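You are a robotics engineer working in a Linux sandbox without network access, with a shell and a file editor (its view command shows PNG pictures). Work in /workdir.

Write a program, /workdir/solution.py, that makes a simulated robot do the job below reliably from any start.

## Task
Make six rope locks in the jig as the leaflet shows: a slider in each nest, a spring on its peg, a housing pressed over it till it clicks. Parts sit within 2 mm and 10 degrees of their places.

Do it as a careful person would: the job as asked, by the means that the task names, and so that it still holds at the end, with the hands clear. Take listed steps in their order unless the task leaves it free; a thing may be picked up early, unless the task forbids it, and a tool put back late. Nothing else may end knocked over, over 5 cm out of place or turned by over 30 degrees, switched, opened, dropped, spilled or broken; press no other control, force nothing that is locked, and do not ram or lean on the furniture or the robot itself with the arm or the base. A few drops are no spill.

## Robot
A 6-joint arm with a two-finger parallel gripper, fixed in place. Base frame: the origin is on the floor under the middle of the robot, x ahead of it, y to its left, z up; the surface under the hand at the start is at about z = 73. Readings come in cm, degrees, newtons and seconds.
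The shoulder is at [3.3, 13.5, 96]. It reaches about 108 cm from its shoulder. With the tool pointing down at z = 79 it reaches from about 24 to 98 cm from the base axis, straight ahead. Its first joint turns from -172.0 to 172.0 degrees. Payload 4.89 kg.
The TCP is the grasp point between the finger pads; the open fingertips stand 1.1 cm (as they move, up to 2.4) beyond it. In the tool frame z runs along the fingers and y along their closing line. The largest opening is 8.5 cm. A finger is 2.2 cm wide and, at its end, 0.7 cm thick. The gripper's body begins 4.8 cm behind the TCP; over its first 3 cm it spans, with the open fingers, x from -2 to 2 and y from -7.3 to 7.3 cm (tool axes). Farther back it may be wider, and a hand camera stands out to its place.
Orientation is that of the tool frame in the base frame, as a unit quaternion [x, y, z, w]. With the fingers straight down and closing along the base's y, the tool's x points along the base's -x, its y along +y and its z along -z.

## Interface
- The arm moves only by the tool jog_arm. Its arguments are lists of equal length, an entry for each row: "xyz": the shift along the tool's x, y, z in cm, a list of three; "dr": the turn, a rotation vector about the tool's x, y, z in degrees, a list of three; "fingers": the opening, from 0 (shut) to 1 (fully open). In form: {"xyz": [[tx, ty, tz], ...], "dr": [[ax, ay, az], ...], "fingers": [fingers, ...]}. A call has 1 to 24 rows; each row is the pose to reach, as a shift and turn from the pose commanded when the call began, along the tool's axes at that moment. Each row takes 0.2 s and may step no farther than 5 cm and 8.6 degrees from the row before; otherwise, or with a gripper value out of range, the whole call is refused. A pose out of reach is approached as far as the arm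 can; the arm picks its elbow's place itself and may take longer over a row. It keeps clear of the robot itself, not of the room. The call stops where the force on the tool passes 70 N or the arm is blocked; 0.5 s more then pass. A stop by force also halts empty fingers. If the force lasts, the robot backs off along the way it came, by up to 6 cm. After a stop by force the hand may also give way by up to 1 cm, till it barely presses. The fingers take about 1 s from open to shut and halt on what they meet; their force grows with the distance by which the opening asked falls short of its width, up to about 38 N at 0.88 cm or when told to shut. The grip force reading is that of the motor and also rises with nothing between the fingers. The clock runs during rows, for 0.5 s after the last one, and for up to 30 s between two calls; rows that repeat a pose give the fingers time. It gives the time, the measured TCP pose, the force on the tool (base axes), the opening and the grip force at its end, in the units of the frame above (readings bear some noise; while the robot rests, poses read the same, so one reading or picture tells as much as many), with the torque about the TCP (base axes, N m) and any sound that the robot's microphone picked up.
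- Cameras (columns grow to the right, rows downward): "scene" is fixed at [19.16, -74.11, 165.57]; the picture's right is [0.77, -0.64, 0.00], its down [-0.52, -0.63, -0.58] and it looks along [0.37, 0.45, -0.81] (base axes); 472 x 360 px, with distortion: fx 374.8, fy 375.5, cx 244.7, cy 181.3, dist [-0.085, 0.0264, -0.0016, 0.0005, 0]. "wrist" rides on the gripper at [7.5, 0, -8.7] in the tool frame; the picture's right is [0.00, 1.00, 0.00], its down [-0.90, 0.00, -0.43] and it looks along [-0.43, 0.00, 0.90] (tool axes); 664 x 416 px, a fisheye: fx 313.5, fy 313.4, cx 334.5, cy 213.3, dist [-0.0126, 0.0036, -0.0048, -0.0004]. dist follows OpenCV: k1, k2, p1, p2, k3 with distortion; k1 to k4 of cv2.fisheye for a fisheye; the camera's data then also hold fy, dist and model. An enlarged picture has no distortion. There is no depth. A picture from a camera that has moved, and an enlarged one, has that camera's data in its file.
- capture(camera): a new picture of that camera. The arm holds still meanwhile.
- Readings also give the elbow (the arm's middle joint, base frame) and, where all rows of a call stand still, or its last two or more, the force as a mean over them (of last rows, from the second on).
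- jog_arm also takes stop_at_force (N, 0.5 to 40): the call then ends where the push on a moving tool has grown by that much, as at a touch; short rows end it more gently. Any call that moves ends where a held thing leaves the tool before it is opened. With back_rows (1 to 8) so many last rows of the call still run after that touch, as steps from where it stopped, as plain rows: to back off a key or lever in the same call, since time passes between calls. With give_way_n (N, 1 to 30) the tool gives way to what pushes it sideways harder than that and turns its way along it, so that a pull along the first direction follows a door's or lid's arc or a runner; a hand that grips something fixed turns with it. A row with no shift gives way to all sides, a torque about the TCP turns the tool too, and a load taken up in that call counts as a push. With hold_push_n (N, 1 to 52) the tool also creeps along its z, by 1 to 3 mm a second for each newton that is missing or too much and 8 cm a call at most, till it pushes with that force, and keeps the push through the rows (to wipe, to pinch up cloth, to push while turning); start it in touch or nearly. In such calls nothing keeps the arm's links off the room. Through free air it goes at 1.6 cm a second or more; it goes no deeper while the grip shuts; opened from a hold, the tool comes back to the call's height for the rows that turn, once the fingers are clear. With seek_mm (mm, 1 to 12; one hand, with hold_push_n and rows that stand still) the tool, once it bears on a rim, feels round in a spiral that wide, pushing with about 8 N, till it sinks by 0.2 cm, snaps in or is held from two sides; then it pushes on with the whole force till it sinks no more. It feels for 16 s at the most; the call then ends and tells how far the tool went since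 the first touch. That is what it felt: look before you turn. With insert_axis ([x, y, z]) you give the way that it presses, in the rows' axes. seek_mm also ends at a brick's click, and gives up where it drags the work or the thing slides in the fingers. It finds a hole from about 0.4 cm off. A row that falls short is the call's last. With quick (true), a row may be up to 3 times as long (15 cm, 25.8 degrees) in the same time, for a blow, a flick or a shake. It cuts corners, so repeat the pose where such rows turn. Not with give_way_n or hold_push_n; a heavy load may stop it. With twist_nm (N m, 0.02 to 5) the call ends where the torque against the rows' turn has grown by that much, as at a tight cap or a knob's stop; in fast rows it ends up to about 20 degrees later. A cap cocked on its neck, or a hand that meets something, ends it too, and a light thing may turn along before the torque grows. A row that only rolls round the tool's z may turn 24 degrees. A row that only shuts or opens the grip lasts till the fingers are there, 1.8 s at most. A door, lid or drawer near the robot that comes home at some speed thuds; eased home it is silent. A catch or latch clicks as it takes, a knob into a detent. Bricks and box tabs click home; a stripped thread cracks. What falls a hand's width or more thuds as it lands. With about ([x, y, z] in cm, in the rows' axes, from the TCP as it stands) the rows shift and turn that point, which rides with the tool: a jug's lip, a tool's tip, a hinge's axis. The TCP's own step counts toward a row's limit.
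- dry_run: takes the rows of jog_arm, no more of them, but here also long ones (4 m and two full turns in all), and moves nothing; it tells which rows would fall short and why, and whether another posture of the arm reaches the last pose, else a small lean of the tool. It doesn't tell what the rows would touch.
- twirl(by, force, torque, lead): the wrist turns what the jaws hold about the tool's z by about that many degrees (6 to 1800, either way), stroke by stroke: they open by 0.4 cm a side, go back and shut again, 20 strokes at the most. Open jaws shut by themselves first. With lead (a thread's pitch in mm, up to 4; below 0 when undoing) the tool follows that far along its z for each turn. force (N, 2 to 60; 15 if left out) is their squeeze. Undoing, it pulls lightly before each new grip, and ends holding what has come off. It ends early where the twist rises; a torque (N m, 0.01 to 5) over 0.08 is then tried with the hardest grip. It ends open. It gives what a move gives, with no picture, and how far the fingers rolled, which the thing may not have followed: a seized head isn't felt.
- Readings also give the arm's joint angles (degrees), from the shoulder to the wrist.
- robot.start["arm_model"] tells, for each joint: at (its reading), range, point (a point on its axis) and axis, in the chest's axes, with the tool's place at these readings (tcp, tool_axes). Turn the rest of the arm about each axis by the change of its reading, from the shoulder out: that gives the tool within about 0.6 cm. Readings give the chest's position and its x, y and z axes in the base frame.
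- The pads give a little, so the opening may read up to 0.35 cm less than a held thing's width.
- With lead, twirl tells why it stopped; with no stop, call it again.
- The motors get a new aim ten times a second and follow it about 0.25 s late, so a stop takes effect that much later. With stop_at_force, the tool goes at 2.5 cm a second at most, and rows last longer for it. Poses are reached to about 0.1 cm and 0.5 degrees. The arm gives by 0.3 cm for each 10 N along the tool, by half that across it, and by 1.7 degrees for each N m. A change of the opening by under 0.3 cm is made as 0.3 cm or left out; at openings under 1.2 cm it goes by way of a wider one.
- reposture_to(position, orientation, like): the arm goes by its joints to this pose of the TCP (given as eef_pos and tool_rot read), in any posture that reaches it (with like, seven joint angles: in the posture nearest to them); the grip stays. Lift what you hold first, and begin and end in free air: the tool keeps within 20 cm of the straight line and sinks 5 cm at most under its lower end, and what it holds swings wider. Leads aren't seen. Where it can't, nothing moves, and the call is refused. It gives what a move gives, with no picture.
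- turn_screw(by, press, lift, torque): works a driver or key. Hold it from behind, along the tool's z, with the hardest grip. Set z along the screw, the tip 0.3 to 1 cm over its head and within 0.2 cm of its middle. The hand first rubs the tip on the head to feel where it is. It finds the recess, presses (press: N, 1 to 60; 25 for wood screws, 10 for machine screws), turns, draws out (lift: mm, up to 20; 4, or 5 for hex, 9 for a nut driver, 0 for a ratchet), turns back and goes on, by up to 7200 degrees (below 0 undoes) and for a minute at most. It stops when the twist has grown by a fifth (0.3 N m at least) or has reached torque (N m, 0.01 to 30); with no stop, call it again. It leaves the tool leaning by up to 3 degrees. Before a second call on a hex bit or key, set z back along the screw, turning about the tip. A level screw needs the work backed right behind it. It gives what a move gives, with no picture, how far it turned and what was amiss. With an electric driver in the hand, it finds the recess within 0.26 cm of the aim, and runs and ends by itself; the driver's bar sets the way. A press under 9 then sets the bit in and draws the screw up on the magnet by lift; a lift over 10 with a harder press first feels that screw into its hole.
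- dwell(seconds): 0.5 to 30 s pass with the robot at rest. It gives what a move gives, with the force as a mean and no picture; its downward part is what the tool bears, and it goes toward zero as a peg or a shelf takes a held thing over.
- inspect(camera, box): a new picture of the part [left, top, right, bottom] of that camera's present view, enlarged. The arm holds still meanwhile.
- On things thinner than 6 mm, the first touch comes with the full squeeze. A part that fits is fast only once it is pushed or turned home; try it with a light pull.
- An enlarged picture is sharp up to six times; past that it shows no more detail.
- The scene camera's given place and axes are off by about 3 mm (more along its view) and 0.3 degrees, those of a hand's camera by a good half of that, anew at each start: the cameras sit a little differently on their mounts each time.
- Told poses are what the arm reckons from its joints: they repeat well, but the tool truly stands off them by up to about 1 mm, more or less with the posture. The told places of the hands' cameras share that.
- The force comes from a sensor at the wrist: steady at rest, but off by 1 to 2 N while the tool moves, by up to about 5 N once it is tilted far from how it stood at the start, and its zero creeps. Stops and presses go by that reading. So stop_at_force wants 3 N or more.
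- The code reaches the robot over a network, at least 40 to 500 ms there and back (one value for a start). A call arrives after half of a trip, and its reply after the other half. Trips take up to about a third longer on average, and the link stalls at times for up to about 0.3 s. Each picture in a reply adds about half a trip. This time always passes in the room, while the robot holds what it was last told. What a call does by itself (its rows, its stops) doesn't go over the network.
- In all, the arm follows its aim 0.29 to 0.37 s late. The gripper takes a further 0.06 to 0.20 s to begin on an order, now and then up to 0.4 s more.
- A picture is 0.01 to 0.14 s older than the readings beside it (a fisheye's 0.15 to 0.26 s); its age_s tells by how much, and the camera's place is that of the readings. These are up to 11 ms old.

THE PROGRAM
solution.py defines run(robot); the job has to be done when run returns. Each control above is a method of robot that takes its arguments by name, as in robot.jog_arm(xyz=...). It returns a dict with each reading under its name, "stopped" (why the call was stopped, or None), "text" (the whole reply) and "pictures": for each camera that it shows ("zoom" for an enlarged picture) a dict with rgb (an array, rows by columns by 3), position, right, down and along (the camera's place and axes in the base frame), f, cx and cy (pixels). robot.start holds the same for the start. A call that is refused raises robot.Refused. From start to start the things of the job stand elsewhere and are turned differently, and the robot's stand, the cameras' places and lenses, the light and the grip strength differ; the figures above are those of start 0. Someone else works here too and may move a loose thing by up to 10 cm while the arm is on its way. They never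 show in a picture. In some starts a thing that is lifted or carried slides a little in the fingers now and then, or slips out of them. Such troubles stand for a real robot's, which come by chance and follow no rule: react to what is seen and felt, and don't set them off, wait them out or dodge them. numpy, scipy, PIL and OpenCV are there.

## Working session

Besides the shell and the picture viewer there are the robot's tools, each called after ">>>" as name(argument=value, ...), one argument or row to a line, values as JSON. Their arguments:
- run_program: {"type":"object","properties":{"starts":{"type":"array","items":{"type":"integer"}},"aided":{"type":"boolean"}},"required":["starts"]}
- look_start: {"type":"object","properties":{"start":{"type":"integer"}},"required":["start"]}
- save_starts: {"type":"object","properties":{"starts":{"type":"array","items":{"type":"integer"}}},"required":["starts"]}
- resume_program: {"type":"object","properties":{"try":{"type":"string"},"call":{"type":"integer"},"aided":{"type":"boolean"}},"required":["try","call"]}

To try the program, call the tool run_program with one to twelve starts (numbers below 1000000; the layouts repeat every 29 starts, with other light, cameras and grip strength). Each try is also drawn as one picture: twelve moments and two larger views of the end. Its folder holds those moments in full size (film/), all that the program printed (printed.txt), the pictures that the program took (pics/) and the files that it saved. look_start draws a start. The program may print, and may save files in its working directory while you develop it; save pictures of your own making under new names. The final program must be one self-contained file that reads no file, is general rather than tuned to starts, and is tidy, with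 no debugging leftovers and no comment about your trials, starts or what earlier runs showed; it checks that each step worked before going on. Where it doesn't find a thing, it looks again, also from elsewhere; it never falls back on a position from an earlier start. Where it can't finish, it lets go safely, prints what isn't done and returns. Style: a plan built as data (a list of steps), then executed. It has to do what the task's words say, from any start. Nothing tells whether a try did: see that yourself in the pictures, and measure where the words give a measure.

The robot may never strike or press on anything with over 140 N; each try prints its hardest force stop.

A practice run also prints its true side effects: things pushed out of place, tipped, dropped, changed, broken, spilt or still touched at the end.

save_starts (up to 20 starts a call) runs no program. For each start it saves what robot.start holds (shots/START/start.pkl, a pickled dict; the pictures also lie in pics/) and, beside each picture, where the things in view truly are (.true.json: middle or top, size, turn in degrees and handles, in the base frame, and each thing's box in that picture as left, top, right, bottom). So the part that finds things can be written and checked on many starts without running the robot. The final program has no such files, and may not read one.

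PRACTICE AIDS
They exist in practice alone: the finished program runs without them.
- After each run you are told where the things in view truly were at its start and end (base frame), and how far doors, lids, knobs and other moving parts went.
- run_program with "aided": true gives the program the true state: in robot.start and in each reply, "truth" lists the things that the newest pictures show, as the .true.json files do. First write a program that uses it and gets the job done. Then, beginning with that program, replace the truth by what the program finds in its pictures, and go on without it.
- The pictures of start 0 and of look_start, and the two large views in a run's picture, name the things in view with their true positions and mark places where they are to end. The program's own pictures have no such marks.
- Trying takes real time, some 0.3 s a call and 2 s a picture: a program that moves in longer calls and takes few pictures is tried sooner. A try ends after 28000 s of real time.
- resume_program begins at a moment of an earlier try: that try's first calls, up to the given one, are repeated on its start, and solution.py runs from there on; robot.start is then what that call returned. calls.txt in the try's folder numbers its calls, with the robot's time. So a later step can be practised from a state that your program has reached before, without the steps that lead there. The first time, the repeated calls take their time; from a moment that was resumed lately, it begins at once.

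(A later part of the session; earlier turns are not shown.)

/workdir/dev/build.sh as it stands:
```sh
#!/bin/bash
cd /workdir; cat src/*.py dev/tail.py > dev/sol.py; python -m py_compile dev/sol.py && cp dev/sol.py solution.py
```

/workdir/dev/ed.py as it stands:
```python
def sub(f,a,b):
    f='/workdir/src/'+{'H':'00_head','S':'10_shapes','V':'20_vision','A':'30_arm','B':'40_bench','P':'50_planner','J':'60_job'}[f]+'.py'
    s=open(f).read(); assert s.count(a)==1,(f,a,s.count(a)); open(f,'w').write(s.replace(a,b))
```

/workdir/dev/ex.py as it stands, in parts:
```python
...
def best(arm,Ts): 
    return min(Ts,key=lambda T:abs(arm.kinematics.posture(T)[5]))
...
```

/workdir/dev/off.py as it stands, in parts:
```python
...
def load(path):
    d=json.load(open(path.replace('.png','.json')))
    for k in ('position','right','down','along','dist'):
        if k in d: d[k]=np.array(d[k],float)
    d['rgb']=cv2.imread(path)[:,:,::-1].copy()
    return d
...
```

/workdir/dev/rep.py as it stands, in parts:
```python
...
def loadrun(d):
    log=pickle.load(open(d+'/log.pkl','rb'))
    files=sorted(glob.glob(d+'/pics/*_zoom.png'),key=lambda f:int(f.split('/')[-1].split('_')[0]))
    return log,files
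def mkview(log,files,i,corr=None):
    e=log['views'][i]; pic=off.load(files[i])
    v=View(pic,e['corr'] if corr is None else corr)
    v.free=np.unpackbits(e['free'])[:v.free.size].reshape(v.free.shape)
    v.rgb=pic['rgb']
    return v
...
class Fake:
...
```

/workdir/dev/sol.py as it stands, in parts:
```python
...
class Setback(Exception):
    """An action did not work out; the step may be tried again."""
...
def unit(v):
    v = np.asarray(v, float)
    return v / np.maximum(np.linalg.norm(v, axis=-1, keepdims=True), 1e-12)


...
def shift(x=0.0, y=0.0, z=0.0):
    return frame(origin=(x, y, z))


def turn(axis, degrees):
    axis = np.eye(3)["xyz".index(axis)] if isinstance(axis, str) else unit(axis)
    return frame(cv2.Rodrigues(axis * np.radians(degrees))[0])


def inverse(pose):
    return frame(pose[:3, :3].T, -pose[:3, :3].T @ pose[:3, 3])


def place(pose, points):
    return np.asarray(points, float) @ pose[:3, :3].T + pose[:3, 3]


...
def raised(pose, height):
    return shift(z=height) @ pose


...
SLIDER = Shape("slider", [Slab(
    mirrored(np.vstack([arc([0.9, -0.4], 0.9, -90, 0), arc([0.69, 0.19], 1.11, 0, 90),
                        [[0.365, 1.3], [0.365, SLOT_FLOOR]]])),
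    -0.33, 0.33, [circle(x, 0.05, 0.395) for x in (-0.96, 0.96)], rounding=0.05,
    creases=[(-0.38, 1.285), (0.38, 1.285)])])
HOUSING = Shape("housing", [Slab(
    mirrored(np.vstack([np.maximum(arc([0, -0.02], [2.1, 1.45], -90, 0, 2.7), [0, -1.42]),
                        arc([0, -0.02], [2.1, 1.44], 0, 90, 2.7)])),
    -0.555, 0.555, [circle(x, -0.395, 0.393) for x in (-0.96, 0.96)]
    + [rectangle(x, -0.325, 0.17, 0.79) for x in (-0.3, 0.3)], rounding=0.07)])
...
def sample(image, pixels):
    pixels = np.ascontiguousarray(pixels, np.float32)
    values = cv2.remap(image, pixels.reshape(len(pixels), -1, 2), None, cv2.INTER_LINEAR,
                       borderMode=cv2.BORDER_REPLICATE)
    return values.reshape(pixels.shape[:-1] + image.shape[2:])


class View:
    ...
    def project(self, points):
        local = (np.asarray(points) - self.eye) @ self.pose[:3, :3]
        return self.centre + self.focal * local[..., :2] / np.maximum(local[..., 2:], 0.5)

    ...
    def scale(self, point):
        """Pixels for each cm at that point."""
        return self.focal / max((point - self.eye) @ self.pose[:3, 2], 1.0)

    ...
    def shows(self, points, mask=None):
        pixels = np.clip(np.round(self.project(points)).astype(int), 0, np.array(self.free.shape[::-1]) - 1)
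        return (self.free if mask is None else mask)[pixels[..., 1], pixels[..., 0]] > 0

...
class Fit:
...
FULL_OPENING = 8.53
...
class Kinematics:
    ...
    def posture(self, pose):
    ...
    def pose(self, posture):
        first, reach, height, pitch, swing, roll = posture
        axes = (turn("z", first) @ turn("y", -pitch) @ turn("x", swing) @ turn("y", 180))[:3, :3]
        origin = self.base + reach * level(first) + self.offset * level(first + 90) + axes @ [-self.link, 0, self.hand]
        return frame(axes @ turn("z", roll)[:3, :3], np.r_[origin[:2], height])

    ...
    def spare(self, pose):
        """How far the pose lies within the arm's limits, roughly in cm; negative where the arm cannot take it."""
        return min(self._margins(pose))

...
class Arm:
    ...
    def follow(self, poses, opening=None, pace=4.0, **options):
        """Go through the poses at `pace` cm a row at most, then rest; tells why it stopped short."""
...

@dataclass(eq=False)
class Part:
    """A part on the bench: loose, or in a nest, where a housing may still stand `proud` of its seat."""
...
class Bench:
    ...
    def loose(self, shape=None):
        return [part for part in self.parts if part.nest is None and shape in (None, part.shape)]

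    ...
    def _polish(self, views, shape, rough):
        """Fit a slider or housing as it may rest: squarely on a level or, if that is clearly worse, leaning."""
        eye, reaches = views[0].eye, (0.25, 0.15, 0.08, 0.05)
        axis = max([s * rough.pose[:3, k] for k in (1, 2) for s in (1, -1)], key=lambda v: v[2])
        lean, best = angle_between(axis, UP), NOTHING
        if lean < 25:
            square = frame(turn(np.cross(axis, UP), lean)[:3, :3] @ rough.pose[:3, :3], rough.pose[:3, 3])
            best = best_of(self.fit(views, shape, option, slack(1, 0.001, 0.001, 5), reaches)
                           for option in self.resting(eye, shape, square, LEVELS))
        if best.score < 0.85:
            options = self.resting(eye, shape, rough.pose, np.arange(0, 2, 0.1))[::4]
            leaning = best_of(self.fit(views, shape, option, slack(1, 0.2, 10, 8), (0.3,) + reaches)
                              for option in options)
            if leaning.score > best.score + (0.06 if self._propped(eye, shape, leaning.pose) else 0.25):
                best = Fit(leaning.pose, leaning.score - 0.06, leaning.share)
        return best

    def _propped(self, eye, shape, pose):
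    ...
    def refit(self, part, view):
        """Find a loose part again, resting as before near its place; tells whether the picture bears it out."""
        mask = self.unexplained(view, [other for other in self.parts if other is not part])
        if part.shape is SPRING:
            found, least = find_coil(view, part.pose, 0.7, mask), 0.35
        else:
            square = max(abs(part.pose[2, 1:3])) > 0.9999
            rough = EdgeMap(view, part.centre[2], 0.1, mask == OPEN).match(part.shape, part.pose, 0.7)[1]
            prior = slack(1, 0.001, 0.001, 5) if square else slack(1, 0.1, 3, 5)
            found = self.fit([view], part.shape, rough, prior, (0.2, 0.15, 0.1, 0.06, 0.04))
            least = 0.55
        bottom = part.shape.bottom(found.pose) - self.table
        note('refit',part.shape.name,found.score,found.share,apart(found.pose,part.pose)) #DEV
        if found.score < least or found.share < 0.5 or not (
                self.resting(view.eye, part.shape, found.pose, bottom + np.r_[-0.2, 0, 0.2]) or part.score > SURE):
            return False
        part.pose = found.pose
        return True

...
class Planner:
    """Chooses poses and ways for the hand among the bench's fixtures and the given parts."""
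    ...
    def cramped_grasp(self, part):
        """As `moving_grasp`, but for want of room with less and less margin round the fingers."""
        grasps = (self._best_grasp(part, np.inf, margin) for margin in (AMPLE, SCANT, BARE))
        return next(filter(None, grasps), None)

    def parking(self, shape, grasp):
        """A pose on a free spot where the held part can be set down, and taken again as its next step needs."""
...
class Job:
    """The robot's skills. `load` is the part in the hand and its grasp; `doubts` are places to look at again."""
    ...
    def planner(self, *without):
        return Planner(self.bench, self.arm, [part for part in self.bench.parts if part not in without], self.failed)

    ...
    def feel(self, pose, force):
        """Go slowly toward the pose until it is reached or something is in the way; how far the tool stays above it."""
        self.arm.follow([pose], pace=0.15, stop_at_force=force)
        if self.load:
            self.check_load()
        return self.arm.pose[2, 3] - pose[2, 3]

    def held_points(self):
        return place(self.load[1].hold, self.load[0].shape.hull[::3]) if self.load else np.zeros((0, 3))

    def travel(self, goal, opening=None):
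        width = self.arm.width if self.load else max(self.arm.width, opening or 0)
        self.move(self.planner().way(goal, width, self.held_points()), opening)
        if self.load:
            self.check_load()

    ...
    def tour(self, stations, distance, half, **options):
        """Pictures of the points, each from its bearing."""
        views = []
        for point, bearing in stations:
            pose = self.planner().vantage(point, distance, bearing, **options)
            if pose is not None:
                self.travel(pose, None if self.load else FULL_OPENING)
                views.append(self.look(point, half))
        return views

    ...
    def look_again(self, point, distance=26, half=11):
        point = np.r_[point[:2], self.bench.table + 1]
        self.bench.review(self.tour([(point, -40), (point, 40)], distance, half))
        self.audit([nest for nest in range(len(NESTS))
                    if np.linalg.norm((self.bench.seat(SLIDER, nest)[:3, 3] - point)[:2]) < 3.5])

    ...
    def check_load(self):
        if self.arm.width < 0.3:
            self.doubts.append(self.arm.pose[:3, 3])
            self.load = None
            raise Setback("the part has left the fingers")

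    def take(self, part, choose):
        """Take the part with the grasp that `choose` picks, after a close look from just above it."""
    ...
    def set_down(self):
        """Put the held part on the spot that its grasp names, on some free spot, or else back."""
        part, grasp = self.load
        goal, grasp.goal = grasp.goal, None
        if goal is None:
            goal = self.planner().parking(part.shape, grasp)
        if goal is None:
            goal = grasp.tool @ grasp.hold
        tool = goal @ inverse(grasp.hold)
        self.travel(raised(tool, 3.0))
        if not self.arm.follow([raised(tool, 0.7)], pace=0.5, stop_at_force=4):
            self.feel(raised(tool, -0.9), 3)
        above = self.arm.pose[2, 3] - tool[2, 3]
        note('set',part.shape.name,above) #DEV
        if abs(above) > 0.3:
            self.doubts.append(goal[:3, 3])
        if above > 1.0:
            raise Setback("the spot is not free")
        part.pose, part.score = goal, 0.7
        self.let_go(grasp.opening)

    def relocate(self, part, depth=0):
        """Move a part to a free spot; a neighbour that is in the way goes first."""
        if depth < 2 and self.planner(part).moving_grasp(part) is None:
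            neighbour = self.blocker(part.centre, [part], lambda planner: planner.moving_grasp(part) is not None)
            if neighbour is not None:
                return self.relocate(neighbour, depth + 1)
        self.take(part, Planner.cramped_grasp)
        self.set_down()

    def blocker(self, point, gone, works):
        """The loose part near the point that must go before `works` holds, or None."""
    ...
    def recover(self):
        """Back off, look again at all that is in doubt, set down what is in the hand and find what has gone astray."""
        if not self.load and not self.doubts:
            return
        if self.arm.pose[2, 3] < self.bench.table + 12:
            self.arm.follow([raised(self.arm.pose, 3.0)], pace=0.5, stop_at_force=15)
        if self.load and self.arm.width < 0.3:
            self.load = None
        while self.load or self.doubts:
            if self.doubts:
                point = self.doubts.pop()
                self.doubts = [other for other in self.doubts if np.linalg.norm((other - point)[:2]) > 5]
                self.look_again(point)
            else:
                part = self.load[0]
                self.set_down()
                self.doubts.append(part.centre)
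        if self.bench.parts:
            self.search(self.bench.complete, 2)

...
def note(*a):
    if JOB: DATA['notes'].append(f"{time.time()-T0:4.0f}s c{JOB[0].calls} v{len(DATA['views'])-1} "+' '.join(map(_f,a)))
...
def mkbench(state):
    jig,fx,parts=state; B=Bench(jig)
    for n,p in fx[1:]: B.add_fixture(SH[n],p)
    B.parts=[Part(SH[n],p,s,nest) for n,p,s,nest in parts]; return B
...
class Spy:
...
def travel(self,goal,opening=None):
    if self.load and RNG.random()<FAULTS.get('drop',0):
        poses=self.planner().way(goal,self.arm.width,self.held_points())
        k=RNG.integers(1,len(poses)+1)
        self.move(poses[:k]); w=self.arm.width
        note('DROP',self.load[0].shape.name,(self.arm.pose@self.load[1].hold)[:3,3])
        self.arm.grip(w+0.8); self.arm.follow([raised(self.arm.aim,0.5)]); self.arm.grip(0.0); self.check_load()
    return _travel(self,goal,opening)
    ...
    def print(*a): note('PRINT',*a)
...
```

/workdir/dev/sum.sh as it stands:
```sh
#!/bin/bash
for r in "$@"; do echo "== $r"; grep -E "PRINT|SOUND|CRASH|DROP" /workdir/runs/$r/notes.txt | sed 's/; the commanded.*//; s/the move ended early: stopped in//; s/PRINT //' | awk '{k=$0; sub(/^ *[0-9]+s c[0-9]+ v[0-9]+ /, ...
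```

>>> run_program(
  starts=[20,21,24,41,46],
  aided=true,
)

```text
start 20: the program ran to its end; ended at 1428 s after 598 calls; force stops 0; side effects: none; picture: runs/033_start20/film.png
truly, at the start (base frame, cm): rope lock slider middle [75.1, -58.6, 74.3], turned -174.0 degrees; rope lock spring middle [81.0, -59.7, 74.0], turned -137.0 degrees; rope lock slider middle [70.0, -69.9, 74.3], turned 152.0 degrees; rope lock spring middle [51.5, -51.4, 74.0], turned 139.0 degrees; rope lock slider middle [55.4, -59.3, 74.3], turned -90.0 degrees; rope lock spring middle [51.1, -59.0, 74.0], turned -27.0 degrees; rope lock slider middle [76.8, -22.3, 74.3], turned 62.0 degrees; rope lock slider middle [63.2, -58.0, 74.3], turned -89.0 degrees; rope lock spring middle [83.1, -67.2, 74.0], turned -51.0 degrees; rope lock slider middle [80.1, -40.1, 74.3], turned 160.0 degrees; rope lock spring middle [64.7, -31.6, 75.0], turned -144.0 degrees; rope lock housing middle [77.7, -35.9, 73.6], turned 0.0 degrees; rope lock housing middle [44.8, -19.2, 73.6], turned -152.0 degrees; rope lock housing middle [51.7, -7.8, 73.6], turned 161.0 degrees; rope lock housing middle [74.4, -17.6, 74.3], turned 43.0 degrees; rope lock housing middle [72.8, -10.3, 74.4], turned -36.0 degrees
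truly, at the end (base frame, cm): rope lock slider middle [65.2, -22.6, 75.3], turned 90.0 degrees; rope lock spring middle [70.8, -22.7, 76.4], turned -17.0 degrees; rope lock spring middle [65.2, -22.6, 76.4], turned 175.0 degrees; rope lock slider middle [70.8, -22.7, 75.3], turned -90.0 degrees; rope lock housing middle [70.8, -29.1, 76.3], turned -90.0 degrees; rope lock housing middle [65.2, -22.6, 76.3], turned -90.0 degrees; rope lock housing middle [70.8, -35.5, 76.3], turned 90.0 degrees; rope lock housing middle [65.2, -35.5, 76.3], turned -90.0 degrees; rope lock housing middle [70.8, -22.7, 76.3], turned 90.0 degrees; rope lock housing middle [65.2, -29.0, 76.3], turned 90.0 degrees; slider rack middle [71.9, -51.0, 73.9], turned -90.0 degrees; rope lock leaflet middle [93.8, -30.6, 86.3], turned -91.0 degrees; housing rack middle [73.2, -2.9, 73.9], turned -84.0 degrees; spring rack middle [68.0, -64.0, 73.9], turned -90.0 degrees
571 MB; 1 setbacks; 1131s c598 v126 PRINT Six rope locks are assembled.

start 21: the program ran to its end; ended at 1405 s after 541 calls; force stops 0; side effects: none; picture: runs/033_start21/film.png
truly, at the start (base frame, cm): rope lock slider middle [53.7, 50.2, 74.3], turned 138.0 degrees; rope lock spring middle [35.4, 65.2, 75.0], turned -79.0 degrees; rope lock slider middle [76.6, 77.8, 74.3], turned 37.0 degrees; rope lock slider middle [37.5, 80.3, 74.3], turned -11.0 degrees; rope lock spring middle [39.1, 75.4, 74.0], turned -131.0 degrees; rope lock slider middle [37.7, 57.5, 74.3], turned -107.0 degrees; rope lock slider middle [25.5, 68.4, 75.3], turned -172.0 degrees; rope lock spring middle [48.5, 82.7, 74.0], turned -139.0 degrees; rope lock slider middle [76.4, 55.8, 74.3], turned -179.0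 degrees; rope lock housing middle [23.2, 78.7, 73.6], turned 91.0 degrees; rope lock housing middle [0.0, 81.1, 73.6], turned -51.0 degrees; rope lock housing middle [30.4, 55.6, 73.6], turned -158.0 degrees; rope lock housing middle [8.0, 87.4, 73.6], turned -68.0 degrees; rope lock housing middle [11.5, 73.4, 74.6], turned 120.0 degrees; rope lock housing middle [29.3, 79.1, 73.6], turned -140.0 degrees; housing rack middle [6.4, 65.2, 73.9], turned -7.0 degrees
truly, at the end (base frame, cm): rope lock slider middle [27.5, 65.2, 75.3], turned 0.0 degrees; rope lock spring middle [27.6, 70.9, 76.4], turned 94.0 degrees; rope lock slider middle [27.6, 70.8, 75.3], turned 180.0 degrees; rope lock spring middle [27.6, 65.2, 76.4], turned 71.0 degrees; rope lock housing middle [27.6, 70.8, 76.3], turned 0.0 degrees; rope lock housing middle [40.4, 70.8, 76.3], turned 180.0 degrees; rope lock housing middle [40.4, 65.2, 76.3], turned 0.0 degrees; rope lock housing middle [27.5, 65.2, 76.3], turned 180.0 degrees; rope lock housing middle [34.0, 65.2, 76.3], turned 0.0 degrees; rope lock housing middle [34.0, 70.8, 76.3], turned 0.0 degrees; slider rack middle [56.5, 68.0, 73.9], turned 0.0 degrees; rope lock leaflet middle [34.2, 95.4, 86.3], turned 2.0 degrees; housing rack middle [6.4, 65.2, 73.9], turned -7.0 degrees; spring rack middle [69.0, 68.0, 73.9], turned 0.0 degrees
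408 MB; 1 setbacks; 1125s c541 v112 PRINT Six rope locks are assembled.

start 24: the program ran to its end; ended at 1786 s after 787 calls; force stops 0; side effects: none; picture: runs/033_start24/film.png
truly, at the start (base frame, cm): rope lock slider middle [79.8, -44.9, 74.3], turned 138.0 degrees; rope lock slider middle [51.9, -48.2, 75.5], turned 102.0 degrees; rope lock slider middle [67.8, -35.7, 75.3], turned 25.0 degrees; rope lock slider middle [63.5, -31.0, 75.3], turned 169.0 degrees; rope lock slider middle [57.9, -31.7, 74.3], turned -147.0 degrees; rope lock slider middle [51.3, -59.0, 75.5], turned 64.0 degrees; rope lock housing middle [74.1, 0.7, 73.6], turned 16.0 degrees; rope lock housing middle [51.4, -20.4, 73.6], turned -140.0 degrees; rope lock housing middle [52.7, -32.0, 73.6], turned -109.0 degrees; rope lock housing middle [66.5, -22.8, 74.6], turned -74.0 degrees; rope lock housing middle [76.7, -7.3, 74.5], turned -125.0 degrees; rope lock housing middle [72.6, -20.3, 74.1], turned 64.0 degrees; slider rack middle [57.6, -54.5, 73.9], turned -109.0 degrees
truly, at the end (base frame, cm): rope lock spring middle [65.2, -27.6, 76.4], turned -5.0 degrees; rope lock slider middle [70.8, -27.6, 75.3], turned 90.0 degrees; rope lock spring middle [70.8, -27.6, 76.4], turned -96.0 degrees; rope lock slider middle [65.2, -27.6, 75.3], turned -90.0 degrees; rope lock housing middle [65.2, -40.4, 76.3], turned -90.0 degrees; rope lock housing middle [70.8, -34.0, 76.3], turned 90.0 degrees; rope lock housing middle [70.8, -40.4, 76.3], turned 90.0 degrees; rope lock housing middle [70.8, -27.6, 76.3], turned -90.0 degrees; rope lock housing middle [65.2, -33.9, 76.3], turned -90.0 degrees; rope lock housing middle [65.2, -27.6, 76.3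], turned 90.0 degrees; slider rack middle [57.6, -54.5, 73.9], turned -109.0 degrees; housing rack middle [67.9, -11.3, 73.9], turned -90.0 degrees; rope lock leaflet middle [94.7, -32.5, 86.3], turned -86.0 degrees; spring rack middle [70.6, -69.5, 73.9], turned -94.0 degrees
410 MB; 14 setbacks; 1493s c787 v160 PRINT Six rope locks are assembled.

start 41: the program ran to its end; ended at 1484 s after 608 calls; force stops 0; side effects: none; picture: runs/033_start41/film.png
truly, at the start (base frame, cm): rope lock slider middle [58.4, -62.5, 74.3], turned -75.0 degrees; rope lock slider middle [73.8, -50.6, 75.3], turned 125.0 degrees; rope lock spring middle [50.0, -69.7, 74.0], turned 115.0 degrees; rope lock slider middle [75.2, -56.8, 73.3], turned -120.0 degrees; rope lock spring middle [61.5, -88.1, 74.0], turned 11.0 degrees; rope lock slider middle [78.1, -72.6, 74.3], turned -163.0 degrees; rope lock slider middle [64.7, -68.4, 75.5], turned 35.0 degrees; rope lock slider middle [54.8, -79.9, 74.3], turned -141.0 degrees; rope lock housing middle [54.2, -47.8, 73.6], turned -157.0 degrees; rope lock housing middle [79.2, -36.7, 73.6], turned -148.0 degrees; rope lock housing middle [61.1, -50.6, 74.1], turned -104.0 degrees; rope lock housing middle [52.0, -37.2, 73.6], turned 63.0 degrees; rope lock housing middle [61.3, -10.2, 73.6], turned 77.0 degrees; rope lock housing middle [67.2, -34.3, 74.6], turned -66.0 degrees
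truly, at the end (base frame, cm): rope lock spring middle [70.8, -37.5, 76.4], turned 115.0 degrees; rope lock slider middle [65.2, -37.6, 75.3], turned 90.0 degrees; rope lock spring middle [65.2, -37.5, 76.4], turned 48.0 degrees; rope lock slider middle [70.8, -37.6, 75.3], turned 90.0 degrees; rope lock housing middle [70.8, -44.0, 76.3], turned -89.0 degrees; rope lock housing middle [65.2, -44.0, 76.3], turned -90.0 degrees; rope lock housing middle [70.8, -37.6, 76.3], turned -90.0 degrees; rope lock housing middle [65.2, -50.4, 76.3], turned 90.0 degrees; rope lock housing middle [65.2, -37.6, 76.3], turned 90.0 degrees; rope lock housing middle [70.8, -50.4, 76.3], turned 90.0 degrees; housing rack middle [68.0, -21.5, 73.9], turned -90.0 degrees; slider rack middle [68.0, -66.5, 73.9], turned -90.0 degrees; rope lock leaflet middle [95.7, -44.0, 86.3], turned -92.0 degrees; spring rack middle [68.0, -79.0, 73.9], turned -90.0 degrees
439 MB; 3 setbacks; 1091s c608 v125 PRINT Six rope locks are assembled.

start 46: the program ran to its end; ended at 1093 s after 519 calls; force stops 0; side effects: none; picture: runs/033_start46/film.png
truly, at the start (base frame, cm): rope lock slider middle [71.5, -23.1, 74.3], turned -170.0 degrees; rope lock slider middle [59.2, -69.7, 74.3], turned 113.0 degrees; rope lock slider middle [52.2, -35.3, 74.3], turned -170.0 degrees; rope lock slider middle [47.1, -41.5, 74.3], turned 80.0 degrees; rope lock slider middle [59.3, -52.2, 75.5], turned -43.0 degrees; rope lock slider middle [72.7, -35.2, 74.3], turned -38.0 degrees; rope lock spring middle [49.8, -62.3, 74.0], turned -173.0 degrees; rope lock housing middle [70.2, -14.8, 73.6], turned -67.0 degrees; rope lock housing middle [77.2, -11.1, 73.6], turned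 178.0 degrees; rope lock housing middle [44.9, -16.5, 73.6], turned 27.0 degrees; rope lock housing middle [73.3, -29.1, 73.6], turned 119.0 degrees; rope lock housing middle [76.4, -20.4, 73.6], turned -43.0 degrees; rope lock housing middle [58.6, -10.4, 74.2], turned -15.0 degrees; housing rack middle [61.8, -2.1, 73.9], turned -84.0 degrees
truly, at the end (base frame, cm): rope lock slider middle [60.2, -22.7, 75.3], turned 90.0 degrees; rope lock spring middle [60.2, -22.7, 76.4], turned 157.0 degrees; rope lock slider middle [65.8, -22.7, 75.3], turned -90.0 degrees; rope lock spring middle [65.8, -22.7, 76.4], turned -170.0 degrees; rope lock housing middle [65.8, -22.7, 76.3], turned -90.0 degrees; rope lock housing middle [60.2, -22.7, 76.3], turned 90.0 degrees; rope lock housing middle [65.8, -35.5, 76.3], turned 90.0 degrees; rope lock housing middle [65.8, -29.0, 76.3], turned 90.0 degrees; rope lock housing middle [60.2, -35.5, 76.3], turned 90.0 degrees; rope lock housing middle [60.2, -29.1, 76.3], turned 90.0 degrees; slider rack middle [62.1, -50.4, 73.9], turned -87.0 degrees; housing rack middle [61.8, -2.1, 73.9], turned -84.0 degrees; rope lock leaflet middle [90.9, -29.6, 86.3], turned -91.0 degrees; spring rack middle [64.9, -62.6, 73.9], turned -84.0 degrees
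570 MB; 0 setbacks;  893s c519 v116 PRINT Six rope locks are assembled.
```

```bash
cd /workdir/dev && N=30 bash sum.sh 033_start{20,21,24,41,46}
```

```text
== 033_start20
 572s c300 v76 fit spring 6: the fingers did not close on the spring
1131s c598 v126 Six rope locks are assembled.
== 033_start21
 310s c131 v37 fit slider 6: there is no way to take the slider
1125s c541 v112 Six rope locks are assembled.
== 033_start24
 166s c52 v17 clear the jig:  row 6: the held thing left the tool
 285s c111 v27 fit slider 2:  row 8: the held thing left the tool
 335s c142 v36 fit slider 3: the slider has slid in the fingers
 511s c245 v55 fit slider 6:  row 6: the held thing left the tool
 694s c358 v80 fit spring 5:  row 8: the held thing left the tool
 924s c488 v103 fit housing 3: the spot is not free
      x3 more
1029s c518 v109 SOUND , [-0.0001, 0.0, 1.0]] heard: thud hardest press of base, trunk or arm
1029s c518 v109 fit housing 3:  row 9: the held thing left the tool
1031s c519 v109 fit housing 3: the part has left the fingers
1108s c560 v117 fit housing 4:  row 11: the held thing left the tool
1189s c617 v123 fit housing 4: the housing does not go on
1420s c740 v147 fit housing 6: the housing is not as it was seen before
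1493s c787 v160 Six rope locks are assembled.
== 033_start41
 269s c124 v32 fit slider 3: the slider has slid in the fingers
 325s c162 v40 fit slider 4: the slider is not as it was seen before
 931s c520 v106 fit housing 5:  row 18: the held thing left the tool
1091s c608 v125 Six rope locks are assembled.
== 033_start46
 893s c519 v116 Six rope locks are assembled.
```

```bash
cd /workdir/runs && awk '{c=substr($2,2)+0} c>=470 && c<=625' 033_start24/notes.txt | grep -v refit | cut -c1-150; echo; awk '{c=substr($2,2)+0} c>=120 && c<=145' 033_start21/notes.txt | cut -c1-150; echo;  awk '{c=substr($2,2)+0} c>=290 && c<=335' 033_start20/notes.txt | cut -c1-150
```

```text
 890s c471 v101 ins housing 0.00 0.00 0.15 [0.00 0.01] [-0.90 -0.50 1.90]
 897s c474 v101 press 17.70 -0.00 True
 901s c478 v102 verify housing 0.90 1.00 [-0.03 -0.00 0.01]
 901s c478 v102 step fit housing 3
 908s c483 v103 grip housing 4.15 4.20 [-0.04 -0.03 -0.01]
 924s c488 v103 set housing 1.42
 924s c488 v103 PRINT fit housing 3: the spot is not free
 957s c497 v105 set housing 1.47
 957s c497 v105 PRINT fit housing 3: the spot is not free
 988s c506 v107 set housing 1.56
 988s c506 v107 PRINT fit housing 3: the spot is not free
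1019s c515 v109 set housing 1.54
1019s c515 v109 PRINT fit housing 3: the spot is not free
1029s c518 v109 SOUND , [-0.0001, 0.0, 1.0]] heard: thud hardest press of base, trunk or arm
1029s c518 v109 PRINT fit housing 3: the move ended early: stopped in row 9: the held thing left the tool; the commanded pose is now the measured one
1031s c519 v109 PRINT fit housing 3: the part has left the fingers
1046s c528 v112 grip housing 4.15 4.20 [0.01 0.02 0.03]
1058s c532 v112 set housing -0.04
1067s c539 v113 grip housing 1.12 1.11 [0.01 0.05 0.02]
1073s c542 v114 seat housing 0.94 0.94 [0.06 0.00 -0.01]
1073s c542 v114 coil 1.00
1075s c544 v115 hold housing 0.86 0.86 [-0.04 0.05 -0.00]
1082s c546 v115 ins housing 0.00 0.00 0.11 [0.01 -0.03] [-1.70 0.10 5.40]
1086s c548 v115 press 8.60 -0.02 True
1091s c552 v116 verify housing 0.88 1.00 [0.07 0.00 -0.02]
1091s c552 v116 step fit housing 4
1102s c558 v117 grip housing 4.15 4.20 [-0.03 0.05 -0.08]
1108s c560 v117 PRINT fit housing 4: the move ended early: stopped in row 11: the held thing left the tool; the commanded pose is now the measured one
1126s c571 v120 grip housing 1.12 1.11 [-0.05 -0.01 0.04]
1135s c575 v120 set housing 0.30
1143s c582 v121 grip housing 1.12 1.11 [-0.04 -0.01 0.01]
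1148s c585 v122 seat housing 0.95 0.94 [0.04 0.00 0.01]
1148s c585 v122 coil 1.00
1151s c587 v123 hold housing 0.78 0.78 [0.15 0.04 -0.00]
1154s c589 v123 ins housing 0.00 0.00 2.93 [-0.01 -0.03] [-1.10 -0.20 1.20]
1157s c592 v123 ins housing 0.00 0.00 2.92 [0.04 0.03] [-0.60 -0.20 1.10]
1162s c595 v123 ins housing 0.00 0.07 2.95 [-0.05 0.07] [-0.30 0.00 1.60]
1166s c598 v123 ins housing 0.00 -0.07 2.92 [0.02 -0.07] [-0.50 0.50 1.00]
1169s c601 v123 ins housing 0.25 0.00 2.93 [0.23 -0.03] [-1.10 -0.20 0.90]
1173s c604 v123 ins housing -0.25 0.00 2.96 [-0.20 0.04] [-0.70 -0.50 1.70]
1177s c607 v123 ins housing 0.25 0.07 2.92 [0.17 0.01] [-1.20 -0.10 1.40]
1180s c610 v123 ins housing -0.25 -0.07 2.92 [-0.25 -0.01] [-0.80 -0.70 0.90]
1184s c613 v123 ins housing 0.25 -0.07 2.92 [0.28 -0.08] [-1.00 -0.10 1.40]
1188s c616 v123 ins housing -0.25 0.07 2.93 [-0.27 0.02] [-0.90 -0.90 1.70]
1189s c617 v123 PRINT fit housing 4: the housing does not go on
1205s c624 v126 read 3 0.76 0.32 -0.08
1205s c624 v126 coil 1.00

 292s c121 v34 grip slider 0.68 0.66 [-0.04 0.02 -0.04]
 299s c124 v35 seat slider 1.00 1.00 [0.00 -0.00 0.00]
 302s c126 v36 hold slider 0.90 0.90 [-0.01 0.01 0.00]
 307s c128 v36 ins slider 0.00 0.00 -0.03 [-0.02 -0.01] [-0.20 0.60 1.80]
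 310s c131 v37 verify slider 0.94 0.95 [-0.01 0.00 0.02]
 310s c131 v37 step fit slider 6
 310s c131 v37 PRINT fit slider 6: there is no way to take the slider
 351s c138 v40 refit slider 0.94 1.00 0.05
 354s c141 v40 grip slider 0.65 0.66 [-0.01 0.03 0.03]
 366s c145 v40 set slider -0.02

 559s c291 v74 ins spring 0.00 0.00 -0.01 [0.02 -0.01] [-1.10 1.40 2.60]
 561s c294 v75 coil 1.00
 561s c294 v75 step fit spring 6
 567s c296 v76 refit spring 0.59 1.00 0.15
 571s c299 v76 grip spring 0.00 0.59 [0.08 0.06 -0.15]
 572s c300 v76 PRINT fit spring 6: the fingers did not close on the spring
 588s c307 v79 refit spring 0.65 1.00 0.12
 594s c310 v80 refit spring 0.76 1.00 0.08
 598s c313 v80 grip spring 0.61 0.59 [0.01 0.04 0.13]
 613s c318 v80 set spring -0.05
 618s c322 v81 refit spring 0.80 1.00 0.07
 622s c325 v81 grip spring 0.61 0.59 [-0.15 -0.02 0.09]
 632s c329 v81 set spring 0.24
 636s c333 v82 refit spring 0.89 1.00 0.04
```

```bash
cd /workdir/dev && awk '{c=substr($2,2)+0} c>=560 && c<=690' ../runs/033_start24/notes.txt | grep -v "ins h" | cut -c1-150; cat pics.py; python pics.py 033_start24 104 105 120 121 123 127
```

```text
1108s c560 v117 PRINT fit housing 4: the move ended early: stopped in row 11: the held thing left the tool; the commanded pose is now the measured one
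1123s c568 v120 refit housing 0.89 1.00 0.06
1126s c571 v120 grip housing 1.12 1.11 [-0.05 -0.01 0.04]
1135s c575 v120 set housing 0.30
1139s c579 v121 refit housing 0.79 1.00 0.28
1143s c582 v121 grip housing 1.12 1.11 [-0.04 -0.01 0.01]
1148s c585 v122 seat housing 0.95 0.94 [0.04 0.00 0.01]
1148s c585 v122 coil 1.00
1151s c587 v123 hold housing 0.78 0.78 [0.15 0.04 -0.00]
1189s c617 v123 PRINT fit housing 4: the housing does not go on
1205s c624 v126 read 3 0.76 0.32 -0.08
1205s c624 v126 coil 1.00
1222s c631 v128 set housing 0.31
1234s c639 v131 refit housing 0.85 1.00 0.13
1238s c642 v131 grip housing 4.15 4.20 [0.00 0.01 0.04]
1253s c647 v131 set housing -0.09
1258s c651 v132 refit housing 0.97 1.00 0.02
1262s c654 v132 grip housing 4.15 4.20 [0.01 -0.02 -0.05]
1273s c658 v132 set housing 0.04
1278s c662 v133 refit housing 0.98 1.00 0.08
1281s c665 v133 grip housing 1.12 1.11 [-0.04 0.04 0.01]
1286s c668 v134 seat housing 0.96 0.94 [0.01 0.00 0.01]
1286s c668 v134 coil 1.00
1289s c670 v135 hold housing 0.85 0.85 [0.02 0.05 -0.00]
1300s c675 v135 press 18.20 -0.01 True
1305s c679 v136 verify housing 0.84 1.00 [0.05 0.00 -0.03]
1305s c679 v136 step fit housing 5
1308s c681 v137 refit housing 0.91 1.00 0.06
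1312s c684 v137 grip housing 4.15 4.20 [0.00 -0.00 0.00]
1325s c689 v137 set housing 0.05
import cv2,glob,numpy as np,sys
run=sys.argv[1]; idx=[int(a) for a in sys.argv[2:]]
fs=sorted(glob.glob(f'/workdir/runs/{run}/pics/*_zoom.png'),key=lambda f:int(f.split('/')[-1].split('_')[0]))
ims=[cv2.putText(cv2.resize(cv2.imread(fs[i]),(520,520),interpolation=cv2.INTER_AREA),str(i),(5,25),0,0.8,(0,255,255),2) for i in idx]
n=3 if len(ims)!=4 else 2
while len(ims)%n: ims.append(ims[0]*0)
cv2.imwrite('/workdir/dev/o.png',np.vstack([np.hstack(ims[k:k+n]) for k in range(0,len(ims),n)]))
```

View /workdir/dev/o.png

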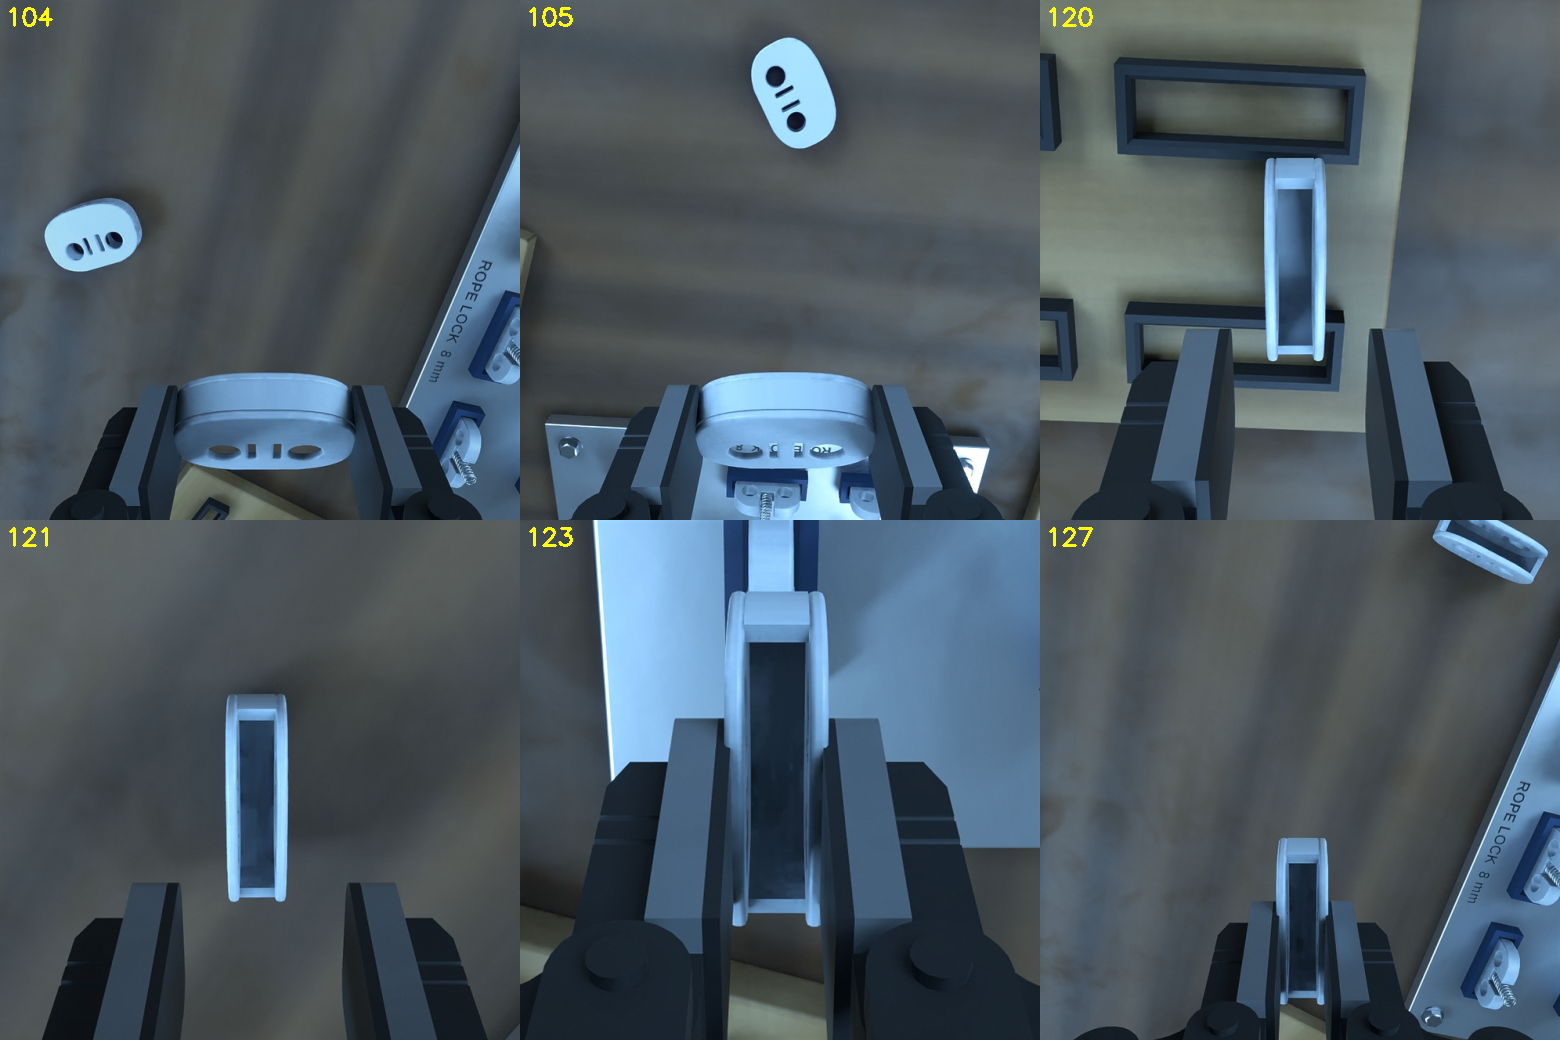

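```bash
cd /workdir/dev && cat rep.py && cat > q.py <<'EOF'
from rep import *
import sol
G=np.array(list(itertools.product(np.linspace(-1,1,9),[1.33],np.linspace(-.55,.55,23))))
def ratio(v,pose):
    pts=place(pose,G*[1,np.sign(pose[2,1]),1])
    if not v.shows(pts).all(): return None
    b=sample(v.image,v.project(pts)).mean(-1).reshape(9,23).mean(0)
    return b[8:15].mean()/b.max(), np.degrees(np.arcsin(abs(unit(v.eye-pose[:3,3])@pose[:3,2]))), v.scale(pose[:3,3])
for run in [f'033_start{s}' for s in (24,20,21,41,46)]:
    log,files=loadrun('/workdir/runs/'+run); R=[]
    for i,w in enumerate(log['views'][:-2]):
        if w['tag'] in('check_hold','sight_seat'): continue
        j=i+1
        while j<len(log['views'])-1 and w['tag']=='tour' and log['views'][j]['tag']=='tour': j+=1
        H=[(p,n) for s,p,sc,n in log['views'][j]['state'][2] if s=='housing' and abs(p[2,1])>.9]
        if not H or i==0: continue
        v=mkview(log,files,i,log['views'][-1]['corr'])
        for p,n in H:
            r=ratio(v,p)
            if r: R.append((round(float(r[0]),2),i,int(r[1]),int(r[2]),n))
    R.sort(key=lambda r:r[0]); print(run,len(R),R[:16 if '24' in run else 5])
EOF
python q.py
```

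```text
import sys,glob,pickle,numpy as np,cv2
sys.path.insert(0,'/workdir/dev')
from sol import *
import off
def loadrun(d):
    log=pickle.load(open(d+'/log.pkl','rb'))
    files=sorted(glob.glob(d+'/pics/*_zoom.png'),key=lambda f:int(f.split('/')[-1].split('_')[0]))
    return log,files
def mkview(log,files,i,corr=None):
    e=log['views'][i]; pic=off.load(files[i])
    v=View(pic,e['corr'] if corr is None else corr)
    v.free=np.unpackbits(e['free'])[:v.free.size].reshape(v.free.shape)
    v.rgb=pic['rgb']
    return v
def draw(v,items,scale=1):
    im=np.ascontiguousarray(v.rgb[:,:,::-1]); im=cv2.resize(im,None,fx=scale,fy=scale,interpolation=cv2.INTER_CUBIC)
    for it in items:
        shape,pose=it[:2]; col=it[2] if len(it)>2 else (0,0,255)
        p,_=v.outline(shape,pose)
        for x,y in (v.project(p)+0.5)*scale-0.5:
            if 0<=x<im.shape[1]-1 and 0<=y<im.shape[0]-1: im[int(round(y)),int(round(x))]=col
        if len(it)>3:
            x,y=v.project(pose[:3,3])*scale; cv2.putText(im,it[3],(int(x)+10,int(y)-10),0,0.45,col,1)
    return im
def survey(s,run='017'):
    """calibrated views of a data run"""
    log,files=loadrun(f'/workdir/runs/{run}_start{s}')
    fn=f'/workdir/dev/cal{run}_{s}.pkl'
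    import os
    if not os.path.exists(fn):
        jig=log['notes']['jig']; jig=shift(*jig[:3,3])@turn('z',heading(jig[:3,0]))
        pickle.dump(calibrate([mkview(log,files,i,np.eye(4)) for i in range(1,6)],jig),open(fn,'wb'))
    jig,corr=pickle.load(open(fn,'rb'))
    return log,jig,[mkview(log,files,i,corr) for i in range(len(files))]

class Fake:
    def __init__(s,n): s.start=pickle.load(open(f'/workdir/shots/{n%29}/start.pkl','rb'))
np.set_printoptions(precision=2,suppress=True,linewidth=200)
033_start24 23 [(0.3, 110, 6, 32, None), (0.32, 129, 5, 27, None), (0.46, 119, 12, 29, None), (0.48, 130, 18, 27, None), (0.53, 118, 14, 29, None), (0.84, 150, 24, 65, None), (0.95, 102, 0, 91, 1), (0.95, 136, 0, 91, 3), (0.95, 142, 0, 91, 4), (0.97, 93, 47, 61, None), (0.97, 97, 0, 91, 0), (0.97, 116, 0, 91, 2), (0.97, 128, 18, 27, None), (0.97, 138, 49, 64, None), (0.98, 124, 18, 28, 0), (0.99, 127, 5, 27, None)]
033_start20 15 [(0.88, 92, 0, 65, None), (0.96, 96, 0, 93, 1), (0.96, 102, 0, 93, 2), (0.96, 108, 0, 92, 3), (0.97, 90, 0, 93, 0)]
033_start21 15 [(0.84, 102, 25, 67, None), (0.89, 84, 25, 67, None), (0.94, 88, 0, 93, 2), (0.96, 94, 0, 94, 3), (0.96, 106, 0, 93, 5)]
033_start41 16 [(0.79, 89, 46, 82, None), (0.83, 100, 24, 67, None), (0.88, 115, 24, 66, None), (0.89, 109, 10, 70, None), (0.95, 93, 0, 93, 1)]
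033_start46 15 [(0.83, 106, 14, 66, None), (0.93, 80, 0, 92, 0), (0.94, 98, 0, 92, 3), (0.94, 100, 29, 66, None), (0.97, 86, 0, 92, 1)]
```

```bash
cd /workdir/dev && cat mc.py | head -50; ls ../shots
```

```text
"""Monte Carlo: dropped parts round full nests; is there a grasp?"""
from rep import *
import sol,multiprocessing as mp,collections
RUNS=['030_start20','030_start24']+[f'032_start{s}' for s in (5,12,14,17,21)]
ST={r:pickle.load(open(f'/workdir/dev/solid_{r}.pkl','rb')) for r in RUNS}
def setup(kind,seed):
    rng=np.random.default_rng(seed); run=RUNS[seed%len(RUNS)]
    job=Job(Fake(int(run.split('start')[1]))); b=job.bench=mkbench(ST[run]); shape=SH[kind]; n=rng.integers(0,6)
    b.parts=[Part(s,b.seat(s,k),nest=k) for s in STACK[:STACK.index(shape)+1] for k in range(6 if s is not shape else n)]
    H=b.heights(b.parts)
    while True:
        uv=rng.uniform([-14,-8],[14,8]) if rng.random()<.4 else rng.uniform([-5,-18],[42,16])*[-1 if shape is HOUSING else 1,1]
        pose=b.jig@shift(*uv,shape.half[2])@turn('z',rng.uniform(0,360))
        c=b.clearance(H,place(pose,shape.cloud*[1,1,0]))-shape.half[2]
        if np.ptp(c)<.05 and c.min()>-1.3: pose=raised(pose,-c.min()); break
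    p=Part(shape,pose,.8); b.parts.append(p); return job,p
def one(a):
    job,p=setup(*a); t=time.time(); pl=job.planner(p); g=pl.moving_grasp(p); k='ok'
    if g is None: g=pl.cramped_grasp(p); k='cramped'
    if g is None:
        k='NONE'
        if hasattr(pl,'shove') and pl.shove(p): k='shove'
    elif g.attitude[2,1]<.9: k+='-ends' if p.shape is SPRING and g.width>1.5 else '-flat'
    return a,k,time.time()-t,place(job.bench.to_jig,p.centre),heading((job.bench.to_jig@p.pose)[:3,1])
if __name__=='__main__':
    cv2.setNumThreads(1)
    with mp.Pool(2) as P:
        for kind,n in zip(sys.argv[1::2],sys.argv[2::2]):
            R=P.map(one,[(kind,s) for s in range(int(n))],1); print(kind,dict(collections.Counter(r[1] for r in R)),f'max {max(r[2] for r in R):.0f}s')
            print('  ',[(r[0][1],*r[3][:2].round(1).tolist(),round(r[4])%180) for r in R if r[1]=='NONE'])
            pickle.dump(R,open(f'mc_{kind}.pkl','wb'))
0
1
10
11
12
13
14
15
16
17
18
19
2
20
21
22
23
24
3
4
5
6
7
8
9
```

```bash
cd /workdir/dev && cat > e.py <<'EOF'
from ed import sub
sub('B','''@dataclass(eq=False)
class Part:''','''def right_way_up(views, shape, pose):
    """The pose, turned over for a standing housing whose dark mouth, seen from above, lies on the other side."""
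    rim = place(pose, list(itertools.product(np.linspace(-1, 1, 9), [1.33 * np.sign(pose[2, 1])],
                                             np.linspace(-0.55, 0.55, 23))))
    shades = [sample(view.image, view.project(rim)).reshape(9, 23, 3).mean((0, 2)) for view in views
              if view.shows(rim).all() and abs(unit(view.eye - pose[:3, 3]) @ pose[:3, 2]) < 0.5]
    if shape is not HOUSING or abs(pose[2, 1]) < 0.9 or not shades:
        return pose
    gapes = min(shade[8:15].mean() / shade.max() for shade in shades) < 0.66
    return pose @ turn("x", 180) if gapes == (pose[2, 1] > 0) else pose


@dataclass(eq=False)
class Part:''')
sub('B','''                best = Fit(leaning.pose, leaning.score - 0.06, leaning.share)
        return best
''','''                best = Fit(leaning.pose, leaning.score - 0.06, leaning.share)
        return Fit(right_way_up(views, shape, best.pose), best.score, best.share)
''')
sub('B','''        part.pose = found.pose
        return True''','''        part.pose = right_way_up([view], part.shape, found.pose)
        return True''')
sub('J','''        """Put the held part on the spot that its grasp names, on some free spot, or else back."""
        part, grasp = self.load
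        goal, grasp.goal = grasp.goal, None
        if goal is None:
            goal = self.planner().parking(part.shape, grasp)
        if goal is None:
            goal = grasp.tool @ grasp.hold
        tool = goal @ inverse(grasp.hold)
        self.travel(raised(tool, 3.0))
        if not self.arm.follow([raised(tool, 0.7)], pace=0.5, stop_at_force=4):
            self.feel(raised(tool, -0.9), 3)
        above = self.arm.pose[2, 3] - tool[2, 3]
        note('set',part.shape.name,above) #DEV
        if abs(above) > 0.3:
            self.doubts.append(goal[:3, 3])
        if above > 1.0:
            raise Setback("the spot is not free")
        part.pose, part.score = goal, 0.7
''','''        """Put the held part on a free spot, or else back; where it touches far too early, try a second spot."""
        part, grasp = self.load
        obstacles = list(self.bench.parts)
        for goal in (grasp.goal, None):
            if goal is None:
                goal = Planner(self.bench, self.arm, obstacles, self.failed).parking(part.shape, grasp)
            if goal is None:
                goal = grasp.tool @ grasp.hold
            tool, grasp.goal = goal @ inverse(grasp.hold), None
            self.travel(raised(tool, 3.0))
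            if not self.arm.follow([raised(tool, 0.7)], pace=0.5, stop_at_force=4):
                self.feel(raised(tool, -0.9), 3)
            self.check_load()
            above = self.arm.pose[2, 3] - tool[2, 3]
            note('set',part.shape.name,above) #DEV
            if abs(above) > 0.25:
                self.doubts.append(goal[:3, 3])
            if above < 0.55:
                break
            obstacles.append(Part(part.shape, goal))
        part.pose, part.score = goal, 0.7
''')
sub('J','''        """Back off, look again at all that is in doubt, set down what is in the hand and find what has gone astray."""''',
'''        """Back off, set down what is in the hand, look again at all that is in doubt and find what has gone astray."""''')
sub('J','''        while self.load or self.doubts:
            if self.doubts:
                point = self.doubts.pop()
                self.doubts = [other for other in self.doubts if np.linalg.norm((other - point)[:2]) > 5]
                self.look_again(point)
            else:
                part = self.load[0]
                self.set_down()
                self.doubts.append(part.centre)
''','''        if self.load:
            part = self.load[0]
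            self.set_down()
            self.doubts.append(part.centre)
        while self.doubts:
            point = self.doubts.pop()
            self.doubts = [other for other in self.doubts if np.linalg.norm((other - point)[:2]) > 5]
            self.look_again(point)
''')
sub('J','''                self.travel(pose, None if self.load else FULL_OPENING)
                views''','''                self.travel(pose, FULL_OPENING)
                views''')
sub('J','''            self.travel(pose, None if self.load else FULL_OPENING)
''','''            self.travel(pose, FULL_OPENING)
''')
sub('J','''        self.take(part, Planner.cramped_grasp)
        self.set_down()
''','''        self.take(part, Planner.cramped_grasp)
        self.set_down()
        self.recover()
''')
EOF
python e.py && bash build.sh && grep -h " set " ../runs/0{26,27,33}_*/notes.txt | awk '{printf "%s %.1f\n",$5,$6}' | sort | uniq -c | sort -k2,2 -k3,3n | tr '\n' ';' | tr -s ' '; cat > q.py <<'EOF'
from rep import *
import sol
log,files=loadrun('/workdir/runs/033_start24')
for i in (120,121,131,132,133):
    w=log['views'][i]; v=mkview(log,files,i); b=mkbench(w['state']); p=min(b.loose(),key=lambda p:np.linalg.norm(p.centre-w['point'])); a=p.pose[2,1]; print(i,round(a,2),b.refit(p,v),round(p.pose[2,1],2))
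log,files=loadrun('/workdir/runs/033_start21')
st=[s for s in log['states'] if s['step']=='fit slider 6'][0]
job=Job(Fake(21)); job.bench=b=mkbench(st['state']); p=b.loose(SLIDER)[0]; P=p.pose.copy(); print(P[:3,3],P[:3,1],p.score)
rng=np.random.default_rng(0)
for k in range(8):
    p.pose=shift(*rng.normal(0,.1,2))@P@turn('y',rng.normal(0,1.5)) if k else P
    g=job.planner(p).cramped_grasp(p); print(None if g is None else (job.arm.kinematics.posture(g.tool).round(0),round(job.arm.kinematics.spare(g.tool),2),round(job.arm.kinematics.spare(g.standoff),2),round(g.width,2)))
EOF
python q.py
```

```text
 1 housing -0.3; 6 housing -0.2; 35 housing -0.1; 47 housing -0.0; 85 housing 0.0; 33 housing 0.1; 5 housing 0.2; 4 housing 0.3; 1 housing 0.5; 1 housing 1.0; 1 housing 1.4; 2 housing 1.5; 1 housing 1.6; 4 slider -0.1; 23 slider -0.0; 39 slider 0.0; 4 slider 0.1; 1 slider 0.6; 1 slider 1.0; 2 spring -0.2; 7 spring -0.1; 17 spring 0.0; 24 spring -0.0; 2 spring 0.1; 3 spring 0.2;120 0.99 True -0.98
121 1.0 True -1.0
131 -1.0 True -1.0
132 0.0 True 0.0
133 1.0 True 1.0
[76.47 77.74 74.29] [ 0. -0. -1.] 0.7413759029620318
None
None
None
None
None
None
None
None
```

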